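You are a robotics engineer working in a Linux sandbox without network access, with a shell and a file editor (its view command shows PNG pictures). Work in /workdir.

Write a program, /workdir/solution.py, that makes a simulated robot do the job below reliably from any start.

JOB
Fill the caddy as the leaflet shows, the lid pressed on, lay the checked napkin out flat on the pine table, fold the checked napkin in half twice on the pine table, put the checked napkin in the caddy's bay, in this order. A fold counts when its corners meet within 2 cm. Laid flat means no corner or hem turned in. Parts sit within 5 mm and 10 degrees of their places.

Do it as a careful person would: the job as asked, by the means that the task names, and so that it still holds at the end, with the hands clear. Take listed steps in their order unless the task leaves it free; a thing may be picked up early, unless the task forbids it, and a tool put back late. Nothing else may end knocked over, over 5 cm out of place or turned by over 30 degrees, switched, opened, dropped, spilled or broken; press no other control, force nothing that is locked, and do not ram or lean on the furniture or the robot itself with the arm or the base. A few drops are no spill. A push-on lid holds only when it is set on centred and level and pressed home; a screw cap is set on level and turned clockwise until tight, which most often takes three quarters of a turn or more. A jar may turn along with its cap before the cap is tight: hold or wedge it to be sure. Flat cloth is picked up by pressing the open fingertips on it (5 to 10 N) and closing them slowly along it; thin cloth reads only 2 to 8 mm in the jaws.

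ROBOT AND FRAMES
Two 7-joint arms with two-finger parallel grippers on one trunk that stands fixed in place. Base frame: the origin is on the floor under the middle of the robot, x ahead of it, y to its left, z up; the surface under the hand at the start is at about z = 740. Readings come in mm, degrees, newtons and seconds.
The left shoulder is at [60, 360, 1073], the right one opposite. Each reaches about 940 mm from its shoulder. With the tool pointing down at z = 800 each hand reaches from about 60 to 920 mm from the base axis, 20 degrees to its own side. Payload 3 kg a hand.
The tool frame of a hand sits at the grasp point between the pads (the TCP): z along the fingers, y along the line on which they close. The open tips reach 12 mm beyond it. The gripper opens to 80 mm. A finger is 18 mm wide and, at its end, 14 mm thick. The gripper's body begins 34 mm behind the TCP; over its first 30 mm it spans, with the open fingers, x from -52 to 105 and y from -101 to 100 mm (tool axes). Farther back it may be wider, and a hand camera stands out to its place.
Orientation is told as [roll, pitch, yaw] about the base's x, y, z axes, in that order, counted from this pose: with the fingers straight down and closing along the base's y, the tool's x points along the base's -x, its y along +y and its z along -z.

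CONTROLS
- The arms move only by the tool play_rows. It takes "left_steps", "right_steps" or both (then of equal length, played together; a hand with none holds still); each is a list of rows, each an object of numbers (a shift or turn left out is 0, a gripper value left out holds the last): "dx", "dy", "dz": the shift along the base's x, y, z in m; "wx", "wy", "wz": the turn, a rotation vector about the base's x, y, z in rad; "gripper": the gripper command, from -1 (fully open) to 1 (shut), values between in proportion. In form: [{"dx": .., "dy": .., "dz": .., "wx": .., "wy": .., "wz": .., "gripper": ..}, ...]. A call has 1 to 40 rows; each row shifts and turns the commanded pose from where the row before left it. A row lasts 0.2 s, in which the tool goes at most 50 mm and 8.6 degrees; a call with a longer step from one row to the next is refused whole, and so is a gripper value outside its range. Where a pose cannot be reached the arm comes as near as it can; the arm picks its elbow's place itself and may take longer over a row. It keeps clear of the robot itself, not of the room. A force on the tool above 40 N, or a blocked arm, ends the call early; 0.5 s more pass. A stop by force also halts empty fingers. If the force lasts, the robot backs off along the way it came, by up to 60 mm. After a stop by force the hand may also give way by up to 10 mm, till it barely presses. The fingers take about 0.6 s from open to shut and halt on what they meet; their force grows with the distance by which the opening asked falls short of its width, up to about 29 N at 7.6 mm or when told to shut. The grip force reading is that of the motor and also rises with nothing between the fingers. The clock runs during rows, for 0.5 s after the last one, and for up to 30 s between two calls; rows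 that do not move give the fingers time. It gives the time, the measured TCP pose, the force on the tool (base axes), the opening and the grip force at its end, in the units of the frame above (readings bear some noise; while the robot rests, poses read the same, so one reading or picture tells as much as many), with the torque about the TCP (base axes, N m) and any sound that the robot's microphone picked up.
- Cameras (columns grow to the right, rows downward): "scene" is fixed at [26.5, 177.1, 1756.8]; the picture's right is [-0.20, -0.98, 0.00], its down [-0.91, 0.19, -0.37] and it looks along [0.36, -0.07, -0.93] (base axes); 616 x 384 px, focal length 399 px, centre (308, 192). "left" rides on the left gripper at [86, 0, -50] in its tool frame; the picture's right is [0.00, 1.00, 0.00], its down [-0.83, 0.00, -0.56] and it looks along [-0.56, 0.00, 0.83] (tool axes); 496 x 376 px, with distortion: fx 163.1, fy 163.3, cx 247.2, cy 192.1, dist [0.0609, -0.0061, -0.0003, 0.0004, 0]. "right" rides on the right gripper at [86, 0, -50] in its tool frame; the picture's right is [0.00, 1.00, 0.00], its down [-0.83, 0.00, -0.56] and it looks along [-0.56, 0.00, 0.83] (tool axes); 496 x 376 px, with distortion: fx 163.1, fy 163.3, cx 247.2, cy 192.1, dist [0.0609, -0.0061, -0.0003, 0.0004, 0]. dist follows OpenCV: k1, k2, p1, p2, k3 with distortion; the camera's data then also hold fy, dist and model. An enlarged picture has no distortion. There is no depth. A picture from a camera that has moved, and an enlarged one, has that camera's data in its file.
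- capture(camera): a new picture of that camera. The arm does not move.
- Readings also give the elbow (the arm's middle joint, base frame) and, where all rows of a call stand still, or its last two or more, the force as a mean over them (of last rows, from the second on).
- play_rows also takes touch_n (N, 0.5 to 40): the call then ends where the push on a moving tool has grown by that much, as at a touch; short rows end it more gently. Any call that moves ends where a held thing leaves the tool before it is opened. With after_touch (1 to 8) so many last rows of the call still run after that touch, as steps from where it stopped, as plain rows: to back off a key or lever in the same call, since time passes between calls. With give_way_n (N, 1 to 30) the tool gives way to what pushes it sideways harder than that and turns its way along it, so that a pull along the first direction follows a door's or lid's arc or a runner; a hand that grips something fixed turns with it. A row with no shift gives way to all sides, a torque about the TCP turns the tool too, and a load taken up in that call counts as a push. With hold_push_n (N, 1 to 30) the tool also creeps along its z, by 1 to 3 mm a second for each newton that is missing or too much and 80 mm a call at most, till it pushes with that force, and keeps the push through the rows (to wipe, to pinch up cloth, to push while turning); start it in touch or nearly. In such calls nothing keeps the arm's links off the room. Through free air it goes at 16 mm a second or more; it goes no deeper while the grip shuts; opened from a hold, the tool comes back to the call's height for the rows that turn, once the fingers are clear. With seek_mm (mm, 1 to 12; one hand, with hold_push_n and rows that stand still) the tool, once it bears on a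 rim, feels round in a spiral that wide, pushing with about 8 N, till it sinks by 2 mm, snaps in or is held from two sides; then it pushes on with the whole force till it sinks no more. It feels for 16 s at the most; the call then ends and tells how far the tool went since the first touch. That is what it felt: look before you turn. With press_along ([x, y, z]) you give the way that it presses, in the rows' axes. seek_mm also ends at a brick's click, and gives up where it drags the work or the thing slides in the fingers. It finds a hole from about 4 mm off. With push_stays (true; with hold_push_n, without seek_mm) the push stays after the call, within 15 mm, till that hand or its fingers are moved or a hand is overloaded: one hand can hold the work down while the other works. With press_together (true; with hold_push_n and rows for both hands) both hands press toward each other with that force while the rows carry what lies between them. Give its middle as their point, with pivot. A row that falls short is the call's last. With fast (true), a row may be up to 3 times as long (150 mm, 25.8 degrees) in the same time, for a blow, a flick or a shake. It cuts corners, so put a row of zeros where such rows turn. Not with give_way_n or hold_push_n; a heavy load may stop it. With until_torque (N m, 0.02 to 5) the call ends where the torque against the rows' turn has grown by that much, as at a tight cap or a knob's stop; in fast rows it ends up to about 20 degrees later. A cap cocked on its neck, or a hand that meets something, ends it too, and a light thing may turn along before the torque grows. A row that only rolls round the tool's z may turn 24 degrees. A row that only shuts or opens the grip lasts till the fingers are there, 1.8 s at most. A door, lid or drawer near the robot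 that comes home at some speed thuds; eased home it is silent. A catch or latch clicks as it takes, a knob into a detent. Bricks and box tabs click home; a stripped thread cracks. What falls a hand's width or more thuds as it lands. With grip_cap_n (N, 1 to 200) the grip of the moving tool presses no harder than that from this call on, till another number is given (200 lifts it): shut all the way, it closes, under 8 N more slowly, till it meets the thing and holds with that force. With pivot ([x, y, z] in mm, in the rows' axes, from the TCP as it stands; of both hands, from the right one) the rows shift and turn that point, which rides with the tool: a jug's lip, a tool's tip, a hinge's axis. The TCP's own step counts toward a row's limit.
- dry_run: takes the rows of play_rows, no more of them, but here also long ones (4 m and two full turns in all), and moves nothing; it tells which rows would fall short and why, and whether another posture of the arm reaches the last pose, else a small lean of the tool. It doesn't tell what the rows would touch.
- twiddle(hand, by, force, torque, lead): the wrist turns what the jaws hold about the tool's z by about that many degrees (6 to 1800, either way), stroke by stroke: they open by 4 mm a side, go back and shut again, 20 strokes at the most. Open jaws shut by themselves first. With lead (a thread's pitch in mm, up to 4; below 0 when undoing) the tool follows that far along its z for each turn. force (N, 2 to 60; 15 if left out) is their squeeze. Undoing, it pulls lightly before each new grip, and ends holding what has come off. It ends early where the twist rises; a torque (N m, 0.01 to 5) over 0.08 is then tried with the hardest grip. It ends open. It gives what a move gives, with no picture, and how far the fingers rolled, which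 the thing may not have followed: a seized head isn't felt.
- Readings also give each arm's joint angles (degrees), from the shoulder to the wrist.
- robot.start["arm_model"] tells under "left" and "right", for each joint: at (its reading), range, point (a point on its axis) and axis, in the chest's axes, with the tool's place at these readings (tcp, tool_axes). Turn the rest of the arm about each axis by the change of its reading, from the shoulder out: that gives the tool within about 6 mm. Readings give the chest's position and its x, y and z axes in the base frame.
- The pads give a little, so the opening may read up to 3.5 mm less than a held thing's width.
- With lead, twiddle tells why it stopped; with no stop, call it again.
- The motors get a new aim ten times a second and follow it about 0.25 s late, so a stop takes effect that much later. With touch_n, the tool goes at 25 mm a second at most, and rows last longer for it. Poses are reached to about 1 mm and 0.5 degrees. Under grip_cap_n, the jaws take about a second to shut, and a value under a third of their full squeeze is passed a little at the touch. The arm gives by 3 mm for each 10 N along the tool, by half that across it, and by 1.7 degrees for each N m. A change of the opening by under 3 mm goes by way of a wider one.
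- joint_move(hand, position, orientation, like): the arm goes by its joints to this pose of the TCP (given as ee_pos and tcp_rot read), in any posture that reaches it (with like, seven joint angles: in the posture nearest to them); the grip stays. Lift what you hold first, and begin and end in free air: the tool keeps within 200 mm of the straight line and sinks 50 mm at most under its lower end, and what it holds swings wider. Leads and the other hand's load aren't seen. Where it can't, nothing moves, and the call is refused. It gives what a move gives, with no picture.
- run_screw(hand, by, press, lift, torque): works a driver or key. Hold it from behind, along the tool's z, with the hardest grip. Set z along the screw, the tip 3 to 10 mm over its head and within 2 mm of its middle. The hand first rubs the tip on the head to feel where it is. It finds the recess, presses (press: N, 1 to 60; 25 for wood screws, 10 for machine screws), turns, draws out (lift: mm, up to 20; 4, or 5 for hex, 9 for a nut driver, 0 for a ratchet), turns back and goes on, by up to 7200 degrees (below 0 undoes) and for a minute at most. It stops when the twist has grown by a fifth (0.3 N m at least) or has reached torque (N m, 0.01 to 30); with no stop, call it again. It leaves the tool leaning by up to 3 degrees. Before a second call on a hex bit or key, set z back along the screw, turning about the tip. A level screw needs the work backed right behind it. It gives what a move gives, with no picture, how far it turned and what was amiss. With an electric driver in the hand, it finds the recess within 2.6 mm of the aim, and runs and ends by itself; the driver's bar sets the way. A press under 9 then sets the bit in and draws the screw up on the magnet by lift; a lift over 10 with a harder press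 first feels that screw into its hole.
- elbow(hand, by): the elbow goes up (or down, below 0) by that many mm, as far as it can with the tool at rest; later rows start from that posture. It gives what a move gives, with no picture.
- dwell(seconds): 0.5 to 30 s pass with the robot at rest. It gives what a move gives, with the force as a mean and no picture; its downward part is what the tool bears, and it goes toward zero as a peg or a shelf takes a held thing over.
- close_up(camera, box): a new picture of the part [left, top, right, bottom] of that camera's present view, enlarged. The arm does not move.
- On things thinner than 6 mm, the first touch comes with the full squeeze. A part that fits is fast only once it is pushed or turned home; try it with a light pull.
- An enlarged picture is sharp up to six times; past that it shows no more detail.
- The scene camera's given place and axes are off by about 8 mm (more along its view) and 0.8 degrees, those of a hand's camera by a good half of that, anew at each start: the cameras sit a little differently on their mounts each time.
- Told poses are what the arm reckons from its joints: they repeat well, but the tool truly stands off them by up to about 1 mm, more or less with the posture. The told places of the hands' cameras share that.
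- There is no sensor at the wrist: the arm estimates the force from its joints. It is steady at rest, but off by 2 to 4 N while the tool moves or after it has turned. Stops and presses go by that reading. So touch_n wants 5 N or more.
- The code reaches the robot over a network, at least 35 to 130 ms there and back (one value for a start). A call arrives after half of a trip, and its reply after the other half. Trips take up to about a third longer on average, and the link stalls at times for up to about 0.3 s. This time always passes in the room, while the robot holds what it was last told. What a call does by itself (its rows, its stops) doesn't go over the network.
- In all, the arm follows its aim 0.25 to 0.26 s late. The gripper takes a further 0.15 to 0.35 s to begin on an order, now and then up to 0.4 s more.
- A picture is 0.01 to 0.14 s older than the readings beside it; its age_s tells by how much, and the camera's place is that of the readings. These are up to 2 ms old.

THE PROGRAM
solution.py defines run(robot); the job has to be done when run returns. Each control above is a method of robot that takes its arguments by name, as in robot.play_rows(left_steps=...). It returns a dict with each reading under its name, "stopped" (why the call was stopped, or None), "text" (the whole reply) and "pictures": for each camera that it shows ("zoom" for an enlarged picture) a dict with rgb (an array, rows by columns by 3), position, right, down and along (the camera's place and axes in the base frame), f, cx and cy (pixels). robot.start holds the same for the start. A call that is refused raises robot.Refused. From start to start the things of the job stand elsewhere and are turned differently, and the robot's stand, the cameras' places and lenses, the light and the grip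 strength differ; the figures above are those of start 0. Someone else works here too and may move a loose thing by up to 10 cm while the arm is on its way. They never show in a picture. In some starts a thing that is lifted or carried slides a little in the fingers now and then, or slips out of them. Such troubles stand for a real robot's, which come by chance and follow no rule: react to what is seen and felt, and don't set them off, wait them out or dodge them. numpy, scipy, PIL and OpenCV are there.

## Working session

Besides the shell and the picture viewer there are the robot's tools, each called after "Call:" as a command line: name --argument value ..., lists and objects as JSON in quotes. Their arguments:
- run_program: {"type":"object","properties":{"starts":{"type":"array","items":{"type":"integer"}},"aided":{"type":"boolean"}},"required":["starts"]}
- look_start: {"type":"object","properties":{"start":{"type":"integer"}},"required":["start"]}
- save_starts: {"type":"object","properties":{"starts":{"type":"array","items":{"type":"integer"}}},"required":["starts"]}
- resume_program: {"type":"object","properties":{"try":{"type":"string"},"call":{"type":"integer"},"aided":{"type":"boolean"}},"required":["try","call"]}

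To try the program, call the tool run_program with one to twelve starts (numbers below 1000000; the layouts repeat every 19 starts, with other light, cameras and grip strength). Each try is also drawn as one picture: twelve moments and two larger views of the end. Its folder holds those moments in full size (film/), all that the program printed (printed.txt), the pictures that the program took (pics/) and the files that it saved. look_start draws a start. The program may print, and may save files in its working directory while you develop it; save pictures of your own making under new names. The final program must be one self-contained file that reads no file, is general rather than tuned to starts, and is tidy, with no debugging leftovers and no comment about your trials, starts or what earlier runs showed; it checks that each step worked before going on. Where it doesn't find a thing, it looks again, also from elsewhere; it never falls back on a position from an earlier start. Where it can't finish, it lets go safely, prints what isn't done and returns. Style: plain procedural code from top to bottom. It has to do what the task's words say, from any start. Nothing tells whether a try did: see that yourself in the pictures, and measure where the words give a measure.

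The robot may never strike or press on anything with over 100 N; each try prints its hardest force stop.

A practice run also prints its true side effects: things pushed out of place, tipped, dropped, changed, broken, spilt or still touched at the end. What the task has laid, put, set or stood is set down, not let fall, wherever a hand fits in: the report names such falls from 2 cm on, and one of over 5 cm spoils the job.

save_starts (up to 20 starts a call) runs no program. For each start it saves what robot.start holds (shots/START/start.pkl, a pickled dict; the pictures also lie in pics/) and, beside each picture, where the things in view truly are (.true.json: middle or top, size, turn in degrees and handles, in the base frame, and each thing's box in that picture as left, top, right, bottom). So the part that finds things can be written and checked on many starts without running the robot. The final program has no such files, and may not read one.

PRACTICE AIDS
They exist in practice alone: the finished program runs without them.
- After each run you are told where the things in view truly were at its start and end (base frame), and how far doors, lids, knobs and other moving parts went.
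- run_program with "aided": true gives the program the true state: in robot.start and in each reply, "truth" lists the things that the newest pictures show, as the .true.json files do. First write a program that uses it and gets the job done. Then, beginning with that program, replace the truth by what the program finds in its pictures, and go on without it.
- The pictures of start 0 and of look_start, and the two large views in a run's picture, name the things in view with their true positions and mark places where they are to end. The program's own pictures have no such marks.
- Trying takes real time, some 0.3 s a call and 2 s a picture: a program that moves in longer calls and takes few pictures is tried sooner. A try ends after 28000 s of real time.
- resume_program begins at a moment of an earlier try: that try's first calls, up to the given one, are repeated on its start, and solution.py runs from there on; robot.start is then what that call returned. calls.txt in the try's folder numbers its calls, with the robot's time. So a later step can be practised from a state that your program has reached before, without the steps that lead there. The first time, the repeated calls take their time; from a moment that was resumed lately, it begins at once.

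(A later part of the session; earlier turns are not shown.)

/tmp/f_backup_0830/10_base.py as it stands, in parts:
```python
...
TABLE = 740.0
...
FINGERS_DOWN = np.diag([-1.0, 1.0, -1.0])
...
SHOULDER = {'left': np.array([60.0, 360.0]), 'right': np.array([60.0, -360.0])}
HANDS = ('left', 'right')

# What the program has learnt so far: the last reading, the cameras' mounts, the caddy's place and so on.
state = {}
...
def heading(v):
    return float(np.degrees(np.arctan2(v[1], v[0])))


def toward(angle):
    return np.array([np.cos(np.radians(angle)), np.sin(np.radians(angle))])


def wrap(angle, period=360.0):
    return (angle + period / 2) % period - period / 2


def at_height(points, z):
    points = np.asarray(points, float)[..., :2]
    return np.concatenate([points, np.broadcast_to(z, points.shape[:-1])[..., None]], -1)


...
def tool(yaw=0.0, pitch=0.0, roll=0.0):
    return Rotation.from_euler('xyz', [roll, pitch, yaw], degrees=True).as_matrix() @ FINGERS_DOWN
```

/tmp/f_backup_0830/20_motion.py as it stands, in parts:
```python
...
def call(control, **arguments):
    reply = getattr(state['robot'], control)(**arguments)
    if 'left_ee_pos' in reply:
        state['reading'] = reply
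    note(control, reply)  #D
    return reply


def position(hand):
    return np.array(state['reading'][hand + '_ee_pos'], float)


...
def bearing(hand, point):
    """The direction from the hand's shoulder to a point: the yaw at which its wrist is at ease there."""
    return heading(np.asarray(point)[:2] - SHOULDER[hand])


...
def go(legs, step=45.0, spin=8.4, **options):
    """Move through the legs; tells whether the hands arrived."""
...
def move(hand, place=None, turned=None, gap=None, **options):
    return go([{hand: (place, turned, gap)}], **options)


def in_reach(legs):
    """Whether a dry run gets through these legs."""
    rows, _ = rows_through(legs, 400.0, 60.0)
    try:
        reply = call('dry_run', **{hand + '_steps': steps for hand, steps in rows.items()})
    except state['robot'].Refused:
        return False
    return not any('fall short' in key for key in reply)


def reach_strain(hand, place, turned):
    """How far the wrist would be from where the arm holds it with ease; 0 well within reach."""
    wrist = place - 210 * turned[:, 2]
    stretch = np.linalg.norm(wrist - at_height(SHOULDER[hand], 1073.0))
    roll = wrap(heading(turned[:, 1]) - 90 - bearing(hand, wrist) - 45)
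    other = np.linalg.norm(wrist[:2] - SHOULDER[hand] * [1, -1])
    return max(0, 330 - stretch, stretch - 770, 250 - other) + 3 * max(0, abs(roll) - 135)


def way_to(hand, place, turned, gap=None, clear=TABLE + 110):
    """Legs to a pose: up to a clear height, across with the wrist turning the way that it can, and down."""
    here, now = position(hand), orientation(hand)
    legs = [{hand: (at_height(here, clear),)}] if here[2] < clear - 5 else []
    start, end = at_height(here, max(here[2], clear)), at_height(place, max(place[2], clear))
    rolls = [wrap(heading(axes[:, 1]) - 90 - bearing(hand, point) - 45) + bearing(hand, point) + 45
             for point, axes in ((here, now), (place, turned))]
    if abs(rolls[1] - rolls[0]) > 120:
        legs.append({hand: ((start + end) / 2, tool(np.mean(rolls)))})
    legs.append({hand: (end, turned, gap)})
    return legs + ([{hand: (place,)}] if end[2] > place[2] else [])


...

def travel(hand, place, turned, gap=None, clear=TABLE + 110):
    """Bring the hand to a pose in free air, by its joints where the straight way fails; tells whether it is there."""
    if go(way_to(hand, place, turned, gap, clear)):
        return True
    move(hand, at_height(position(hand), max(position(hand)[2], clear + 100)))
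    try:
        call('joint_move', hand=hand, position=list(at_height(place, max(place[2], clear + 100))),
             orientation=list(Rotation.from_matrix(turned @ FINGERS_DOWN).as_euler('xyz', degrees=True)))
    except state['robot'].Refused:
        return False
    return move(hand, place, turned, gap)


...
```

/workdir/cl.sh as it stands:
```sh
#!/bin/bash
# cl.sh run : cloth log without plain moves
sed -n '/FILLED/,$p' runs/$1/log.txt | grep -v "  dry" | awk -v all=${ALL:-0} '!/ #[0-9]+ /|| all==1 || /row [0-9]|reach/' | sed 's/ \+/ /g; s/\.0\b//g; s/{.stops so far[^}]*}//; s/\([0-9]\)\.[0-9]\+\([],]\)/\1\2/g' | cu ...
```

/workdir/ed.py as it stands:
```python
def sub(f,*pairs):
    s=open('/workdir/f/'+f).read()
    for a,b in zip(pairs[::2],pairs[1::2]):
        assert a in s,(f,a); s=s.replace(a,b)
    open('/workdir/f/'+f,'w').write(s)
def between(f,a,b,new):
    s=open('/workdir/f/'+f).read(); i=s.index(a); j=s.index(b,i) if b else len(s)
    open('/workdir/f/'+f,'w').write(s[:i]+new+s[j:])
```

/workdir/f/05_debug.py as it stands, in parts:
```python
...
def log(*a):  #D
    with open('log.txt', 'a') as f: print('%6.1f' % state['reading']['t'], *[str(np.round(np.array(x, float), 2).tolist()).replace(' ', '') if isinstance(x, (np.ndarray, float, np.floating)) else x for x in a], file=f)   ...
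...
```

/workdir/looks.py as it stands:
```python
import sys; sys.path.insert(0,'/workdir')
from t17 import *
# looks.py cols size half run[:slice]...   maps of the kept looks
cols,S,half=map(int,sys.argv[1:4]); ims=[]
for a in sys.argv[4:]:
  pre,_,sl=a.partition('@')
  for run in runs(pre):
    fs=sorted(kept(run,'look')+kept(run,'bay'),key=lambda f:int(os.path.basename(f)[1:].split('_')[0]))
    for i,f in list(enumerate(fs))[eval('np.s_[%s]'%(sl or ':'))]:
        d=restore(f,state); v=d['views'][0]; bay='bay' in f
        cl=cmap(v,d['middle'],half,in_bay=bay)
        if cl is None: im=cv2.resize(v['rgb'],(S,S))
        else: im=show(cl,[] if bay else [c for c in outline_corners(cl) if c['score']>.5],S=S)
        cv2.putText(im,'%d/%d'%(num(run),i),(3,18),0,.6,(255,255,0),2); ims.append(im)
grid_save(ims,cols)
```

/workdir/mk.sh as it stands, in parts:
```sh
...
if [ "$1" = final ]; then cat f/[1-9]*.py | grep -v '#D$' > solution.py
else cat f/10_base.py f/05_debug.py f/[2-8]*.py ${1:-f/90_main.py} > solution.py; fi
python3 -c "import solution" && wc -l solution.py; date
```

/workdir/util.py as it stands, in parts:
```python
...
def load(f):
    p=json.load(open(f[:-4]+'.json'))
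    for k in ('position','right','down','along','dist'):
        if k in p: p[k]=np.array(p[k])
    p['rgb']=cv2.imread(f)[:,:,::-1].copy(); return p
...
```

```bash
cd /workdir; python3 looks.py 7 230 260 019_start44@0:7 019_start49@0:7 019_start50@0:7 019_start51@0:7 019_start52@0:7 019_start53@0:7 019_start40@0:7; python3 - <<'E'
import json,glob
for s in range(19):
    try: T=json.load(open(glob.glob(f'shots/{s}/*scene.true.json')[0]))
    except Exception as e: print(s,e); continue
    T={t['name']:t for t in (T if isinstance(T,list) else T.get('things',T.get('truth')))}
    if s==0: print(list(T), {k:v for k,v in T['leaflet'].items()} if 'leaflet' in T else '')
    print(s,[(k[:5],[round(x) for x in T[k].get('centre',T[k].get('top',[0]))][:2],T[k].get('turn',T[k].get('yaw'))) for k in T if any(w in k for w in('leaf','caddy','board'))])
E
```

```text
0 list index out of range
1 list index out of range
2 list index out of range
3 list index out of range
4 list index out of range
5 list index out of range
6 list index out of range
7 list index out of range
8 list index out of range
9 list index out of range
10 list index out of range
11 list index out of range
12 list index out of range
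13 list index out of range
14 list index out of range
15 list index out of range
16 list index out of range
17 list index out of range
18 list index out of range
```

View /workdir/v/a.png

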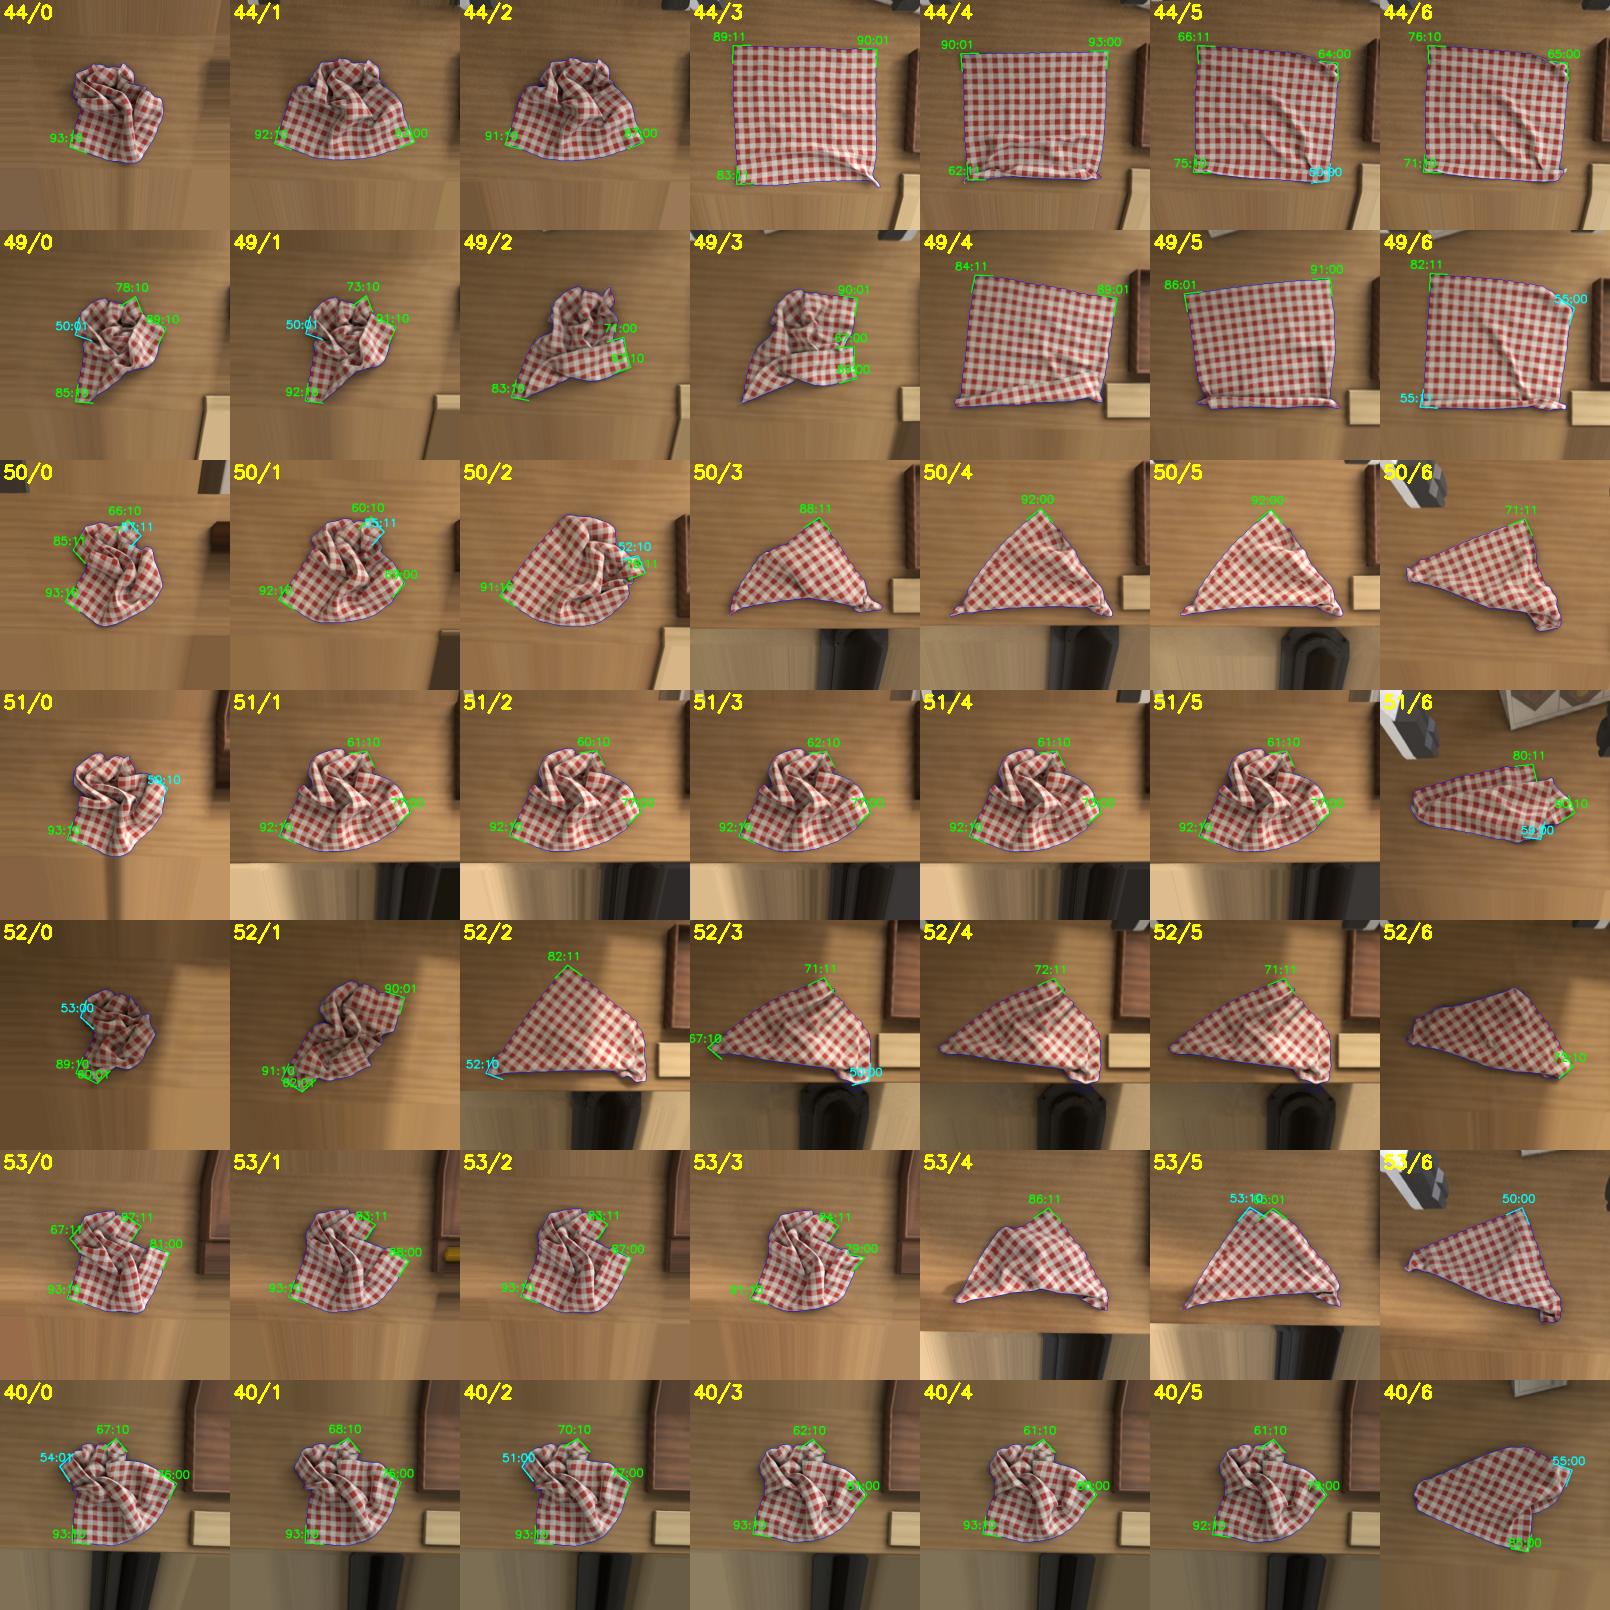

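```bash
cd /workdir; python3 looks.py 3 500 200 019_start50@1:3 019_start53@3:4 019_start49@0:1 019_start49@2:3 019_start52@1:2; for s in 50 53 49 52; do W=170 ./cl.sh 019_start$s | grep "TRUE\|drag\|pair\|work\|corners" | head -13; echo; done; ls shots/0 shots/0/pics
```

```text
 210 work [377,175]
 214.7 TRUE look [[644,355,741],[705,296,762],[588,259,741],[535,434,742]] 0.32 792
 214.7 corners 533,437>-76:94/10 651,419>-84:89/11 717,295>174:67/10 683,266>90:61/11 659,241>143:43/00
 214.7 pair 0 False [533,437] [570,229]
 214.7 drag left [533,437] [527,505]
 226.3 TRUE look [[645,355,741],[706,296,760],[571,245,741],[530,501,742]] 0.41 792
 226.3 corners 528,504>-77:94/10 564,222>76:51/10 715,297>176:62/10 681,267>89:63/11 668,436>-105:46/00
 226.3 pair 1 True [528,504] [681,267]
 226.3 drag right [681,267] [597,175]
 237.7 TRUE look [[642,302,740],[619,192,741],[535,236,741],[531,501,742]] 0.49 789
 237.7 corners 529,505>-77:94/10 581,176>67:80/11 620,193>154:55/10 694,242>130:42/11
 237.7 pair 0 False [529,505] [581,176]
 280.7 TRUE look [[596,299,741],[424,192,746],[537,309,745],[380,501,754]] 0.35 776

 208.4 work [349,148]
 215.4 TRUE look [[529,263,741],[577,213,757],[498,107,741],[393,334,741]] 0.34 790
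 215.4 corners 392,335>-61:94/10 557,169>101:92/11 495,104>112:80/00 529,329>-90:69/11 355,167>24:27/00
 215.4 pair 2 False [392,335] [495,104]
 215.4 drag left [392,335] [392,368]
 227 TRUE look [[529,263,741],[577,213,757],[476,96,741],[392,365,741]] 0.38 791
 227 corners 393,366>-64:94/10 474,94>102:90/00 556,171>100:91/11
 227 pair 2 False [393,366] [474,94]
 227 drag right [474,94] [472,128]
 237.9 TRUE look [[529,263,741],[577,213,757],[482,119,741],[392,366,741]] 0.36 788
 237.9 corners 393,366>-64:94/10 480,116>109:89/00 557,170>100:90/11
 237.9 pair 2 False [393,366] [480,116]
 269.9 TRUE look [[529,263,741],[577,213,756],[485,118,757],[391,371,741]] 0.35 788

 208 work [365,74]
 212.5 TRUE look [[552,281,741],[615,217,769],[587,200,747],[391,348,746]] 0.28 815
 212.5 corners 552,146>106:93/10 387,351>-50:87/10 624,215>162:74/10 538,350>-59:51/01
 212.5 pair 0 False [387,351] [489,181]
 212.5 drag left [387,351] [371,434]
 222.6 TRUE look [[552,281,741],[615,218,770],[586,202,742],[390,348,741]] 0.28 815
 222.6 corners 388,351>-52:93/10 552,147>108:93/10 625,213>162:71/10 539,350>-61:50/01 380,312>25:46/00
 222.6 pair 0 False [388,351] [490,180]
 222.6 drag left [388,351] [371,434]
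 234.1 TRUE look [[552,282,741],[611,219,776],[507,184,742],[375,431,743]] 0.35 790
 234.1 corners 373,435>-58:84/10 506,182>147:73/00 439,166>60:72/10
 234.1 pair 1 False [373,435] [506,182]
 263.3 TRUE look [[552,282,740],[602,155,741],[492,165,741],[364,422,751]] 0.4 788

 195.9 work [377,124]
 201.1 TRUE look [[576,342,741],[618,285,780],[543,241,741],[453,407,741]] 0.22 806
 201.1 corners 453,408>-68:89/10 431,360>8:63/01 583,399>-79:45/00 540,226>77:36/00 650,344>178:40/00
 201.1 pair 0 False [453,408] [540,241]
 201.1 drag left [453,408] [417,494]
 213.5 TRUE look [[577,342,741],[607,219,741],[452,293,741],[419,494,741]] 0.34 803
 213.5 corners 419,495>-71:93/10 606,217>118:94/01 393,448>4:67/01 650,343>181:42/00 524,242>30:48/00
 213.5 pair 0 False [419,495] [535,251]
 254.7 TRUE look [[630,276,741],[407,148,741],[556,196,741],[391,456,741]] 0.5 770
 254.7 corners 632,274>-174:92/11 387,459>-69:54/10
 254.7 pair 1 True [387,459] [632,274]
 254.7 drag right [632,274] [567,204]
 265.8 TRUE look [[581,193,741],[390,138,741],[534,171,741],[422,449,741]] 0.44 771

shots/0:
pics
start.pkl

shots/0/pics:
000_left.json
000_left.png
000_left.true.json
000_right.json
000_right.png
000_right.true.json
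000_scene.json
000_scene.png
000_scene.true.json
```

View /workdir/v/a.png

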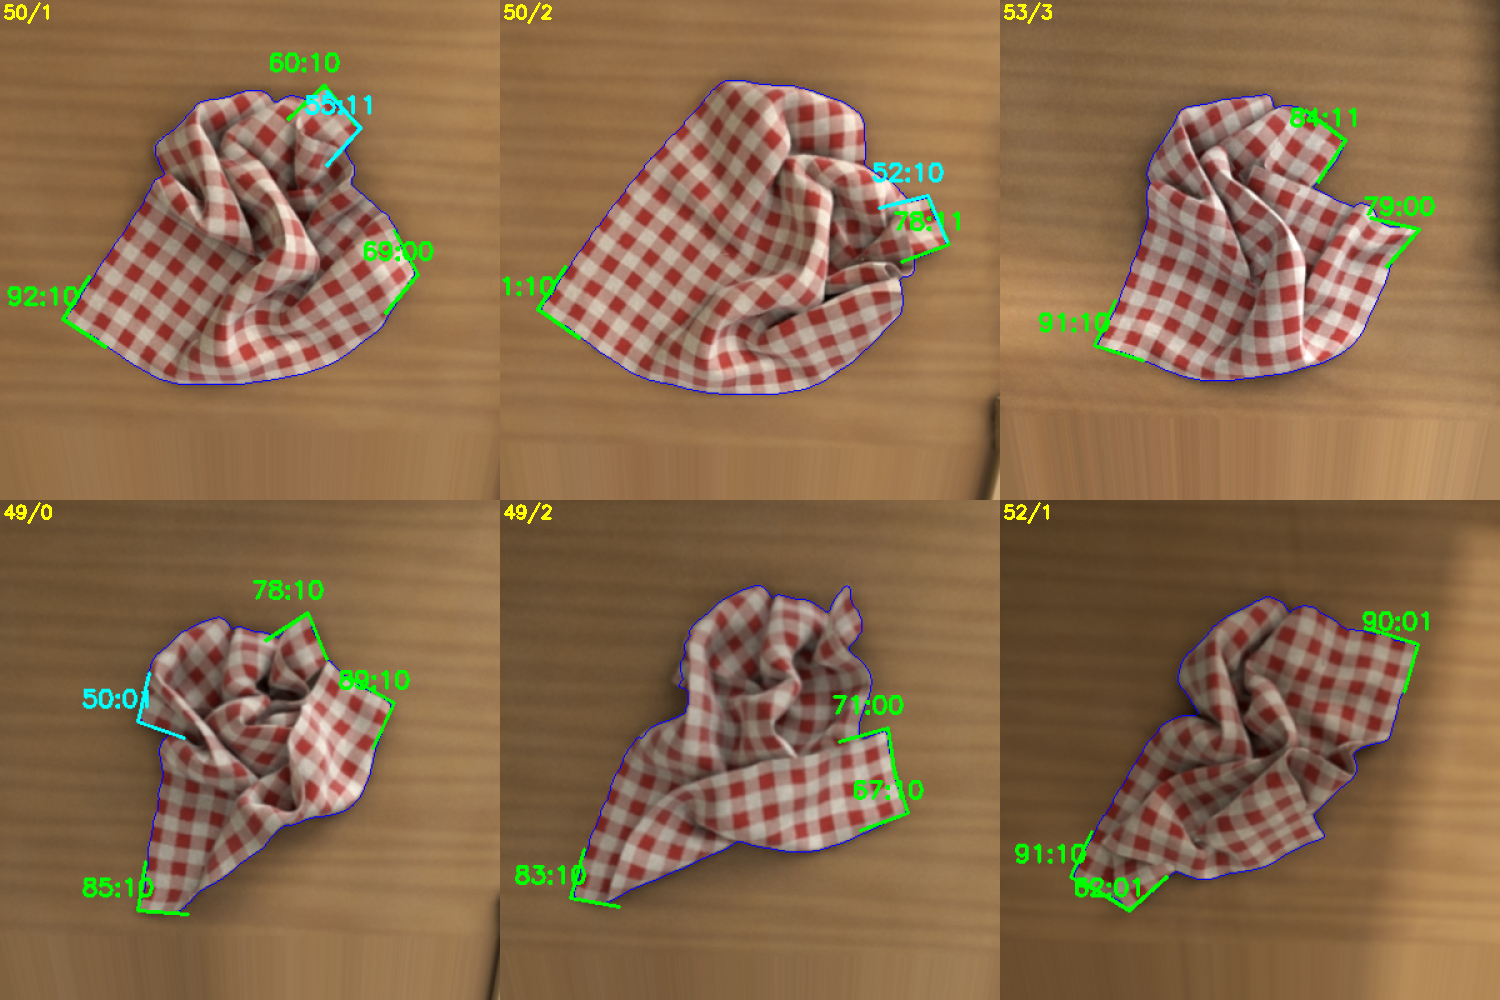

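```bash
cd /workdir; cp -r f /tmp/f_backup_0945; python3 - <<'E'
from ed import *
sub('10_base.py', "HANDS = ('left', 'right')\n", "HANDS = ('left', 'right')\nSIDE = {'left': 1, 'right': -1}\n")
sub('20_motion.py',
"def reach_strain(hand, place, turned):",
'''def wrist_roll(hand, point, turned):
    """How far the wrist is rolled from the middle of its range."""
    return wrap(heading(turned[:, 1]) - 90 - bearing(hand, point) + 45 * SIDE[hand])


def reach_strain(hand, place, turned):''',
"    roll = wrap(heading(turned[:, 1]) - 90 - bearing(hand, wrist) - 45)\n", "",
"abs(roll) - 135", "abs(wrist_roll(hand, wrist, turned)) - 135",
"""    rolls = [wrap(heading(axes[:, 1]) - 90 - bearing(hand, point) - 45) + bearing(hand, point) + 45
             for point, axes in ((here, now), (place, turned))]
    if abs(rolls[1] - rolls[0]) > 120:
        legs.append({hand: ((start + end) / 2, tool(np.mean(rolls)))})
""", """    yaws = [wrist_roll(hand, point, axes) + bearing(hand, point) - 45 * SIDE[hand] for point, axes in ((here, now), (place, turned))]
    if abs(yaws[1] - yaws[0]) > 120:
        legs.append({hand: ((start + end) / 2, tool(np.mean(yaws)))})
""")
between('20_motion.py', 'def travel(', None, '''def raise_elbow(hand):
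    """Bring the elbow back up if it has drifted to one side."""
    wrist = position(hand) - 210 * orientation(hand)[:, 2]
    if abs((state['reading'][hand + '_elbow'][:2] - SHOULDER[hand]) @ toward(bearing(hand, wrist) + 90)) > 90:
        log('   elbow', hand, np.array(state['reading'][hand + '_joint angles']).round(), state['reading'][hand + '_elbow'])  #D
        attempt('elbow', hand=hand, by=400)
        log('   elbow', hand, np.array(state['reading'][hand + '_joint angles']).round(), state['reading'][hand + '_elbow'])  #D


def travel(hand, place, turned, gap=None, clear=TABLE + 110):
    """Bring the hand to a pose in free air, by its joints where the straight way fails; tells whether it is there."""
    if not go(way_to(hand, place, turned, gap, clear)):
        move(hand, at_height(position(hand), max(position(hand)[2], clear + 100)))
        facing = bearing(hand, place)
        easy = [-SIDE[hand] * facing, 10, 0, 115, 0, 55, SIDE[hand] * wrist_roll(hand, place, turned) - 45]
        log('   joint move', hand, place)  #D
        if not (attempt('joint_move', hand=hand, position=list(at_height(place, max(place[2], clear + 100))), like=easy,
                        orientation=list(Rotation.from_matrix(turned @ FINGERS_DOWN).as_euler('xyz', degrees=True)))
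                and move(hand, place, turned, gap)):
            return False
    raise_elbow(hand)
    return True


def park(hand):
    place = np.array([400.0, 540.0 * SIDE[hand], 1050.0])
    if np.linalg.norm(position(hand) - place) > 20:
        travel(hand, place, tool(10 * SIDE[hand]), 80, clear=TABLE + 160)


def make_room_for(hand):
    park('left' if hand == 'right' else 'right')


''')
sub('20_motion.py', "def position(hand):", '''def attempt(control, **arguments):
    """Like call, but gives None if the robot refuses."""
    try:
        return call(control, **arguments)
    except state['robot'].Refused:
        log('   refused', control, __import__('sys').exc_info()[1])  #D
        return None


def position(hand):''',
"""    try:
        reply = call('dry_run', **{hand + '_steps': steps for hand, steps in rows.items()})
    except state['robot'].Refused:
        return False
    return not any('fall short' in key for key in reply)
""", """    reply = attempt('dry_run', **{hand + '_steps': steps for hand, steps in rows.items()})
    return reply is not None and not any('fall short' in key for key in reply)
""")
E
grep -n "attempt" f/*.py | grep -v "^f/20"; python3 - <<'E'
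import json,glob
for s in range(19):
    T=json.load(open(f'/workdir/shots/{s}/pics/000_scene.true.json'))
    T={t['name']:t for t in (T if isinstance(T,list) else T.get('things',T.get('truth')))}
    if s==0: print(list(T), [v for k,v in T.items() if 'leaf' in k])
    print(s,[(k[:5],[round(x) for x in T[k].get('centre',T[k].get('top',[0]))][:2],T[k].get('turn_deg',T[k].get('yaw'))) for k in T if any(w in k for w in('leaf','caddy','board'))])
E
```

```text
f/60_fill.py:46:    for attempt in range(3):
f/60_fill.py:47:        if attempt or 'caddy' not in state:
f/60_fill.py:355:        for attempt in range(8):
f/60_fill.py:357:                survey(attempt > 1, shun if attempt % 2 == 0 else [])
f/60_fill.py:363:            hand = hands[attempt // 3 % len(hands)]
f/80_napkin.py:215:    for attempt in range(16):
f/80_napkin.py:226:        if attempt % 6 == 5 and cloth['share'] < 0.8:
['supper caddy', 'chili shaker', 'salt shaker', 'pepper shaker', 'butter pot', 'butter pot lid', 'checked napkin', 'pine table', "caddy's bay", 'shaker board', 'caddy leaflet'] [{'name': 'caddy leaflet', 'centre': [846.0, 238.0, 873.0], 'size': [420.0, 193.0, 265.0], 'yaw': -90.0, 'tilt': 0, 'foot_top_z': [740.0, 1005.0], 'box': [137, 0, 312, 111]}]
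0 [('suppe', [495, -41], -90.0), ('caddy', [495, -5], 90.0), ('shake', [320, -35], -90.0), ('caddy', [846, 238], -90.0)]
1 [('suppe', [545, -141], -90.0), ('caddy', [545, -105], 90.0), ('shake', [369, -111], -92.0), ('caddy', [917, 127], -91.0)]
2 [('suppe', [595, -91], -90.0), ('caddy', [595, -55], 90.0), ('shake', [402, -122], -91.0)]
3 [('suppe', [495, -141], -90.0), ('caddy', [495, -105], 90.0), ('caddy', [890, 123], -86.0), ('shake', [320, -144], -94.0)]
4 [('suppe', [544, -106], -87.0), ('caddy', [542, -70], 93.0), ('shake', [367, -87], -90.0)]
5 [('suppe', [586, -82], -90.0), ('caddy', [586, -46], 90.0), ('shake', [420, -85], -90.0)]
6 [('suppe', [548, -150], -93.0), ('caddy', [549, -114], 87.0), ('shake', [353, -150], -92.0), ('caddy', [899, 111], -108.0)]
7 [('suppe', [545, -41], -90.0), ('caddy', [545, -5], 90.0), ('shake', [370, -35], -90.0), ('caddy', [893, 189], -76.0)]
8 [('suppe', [545, -91], -90.0), ('caddy', [545, -55], 90.0), ('shake', [370, -85], -90.0), ('caddy', [904, 130], -93.0)]
9 [('suppe', [547, -180], -89.0), ('caddy', [546, -144], 91.0), ('caddy', [865, 54], -88.0), ('shake', [370, -185], -90.0)]
10 [('suppe', [543, -201], -88.0), ('caddy', [542, -165], 92.0), ('shake', [370, -185], -90.0), ('caddy', [866, 28], -110.0)]
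11 [('suppe', [539, -142], -91.0), ('caddy', [540, -106], 89.0), ('shake', [369, -99], -89.0)]
12 [('suppe', [595, -41], -89.0), ('caddy', [595, -5], 91.0), ('shake', [424, -21], -89.0)]
13 [('suppe', [495, 9], -90.0), ('caddy', [495, 45], 90.0), ('shake', [314, -15], -92.0), ('caddy', [824, 240], -74.0)]
14 [('suppe', [595, -91], -92.0), ('caddy', [596, -55], 88.0), ('shake', [420, -85], -90.0)]
15 [('suppe', [595, -71], 178.0), ('caddy', [631, -72], -2.0), ('shake', [370, -135], -90.0), ('caddy', [910, 131], -80.0)]
16 [('suppe', [545, -191], -90.0), ('caddy', [545, -155], 90.0), ('shake', [362, -197], -89.0), ('caddy', [897, 65], -86.0)]
17 [('suppe', [546, -88], -89.0), ('caddy', [545, -52], 91.0), ('shake', [354, -89], -88.0)]
18 [('suppe', [547, -158], -91.0), ('caddy', [548, -122], 89.0), ('shake', [363, -147], -93.0), ('caddy', [889, 107], -97.0)]
```

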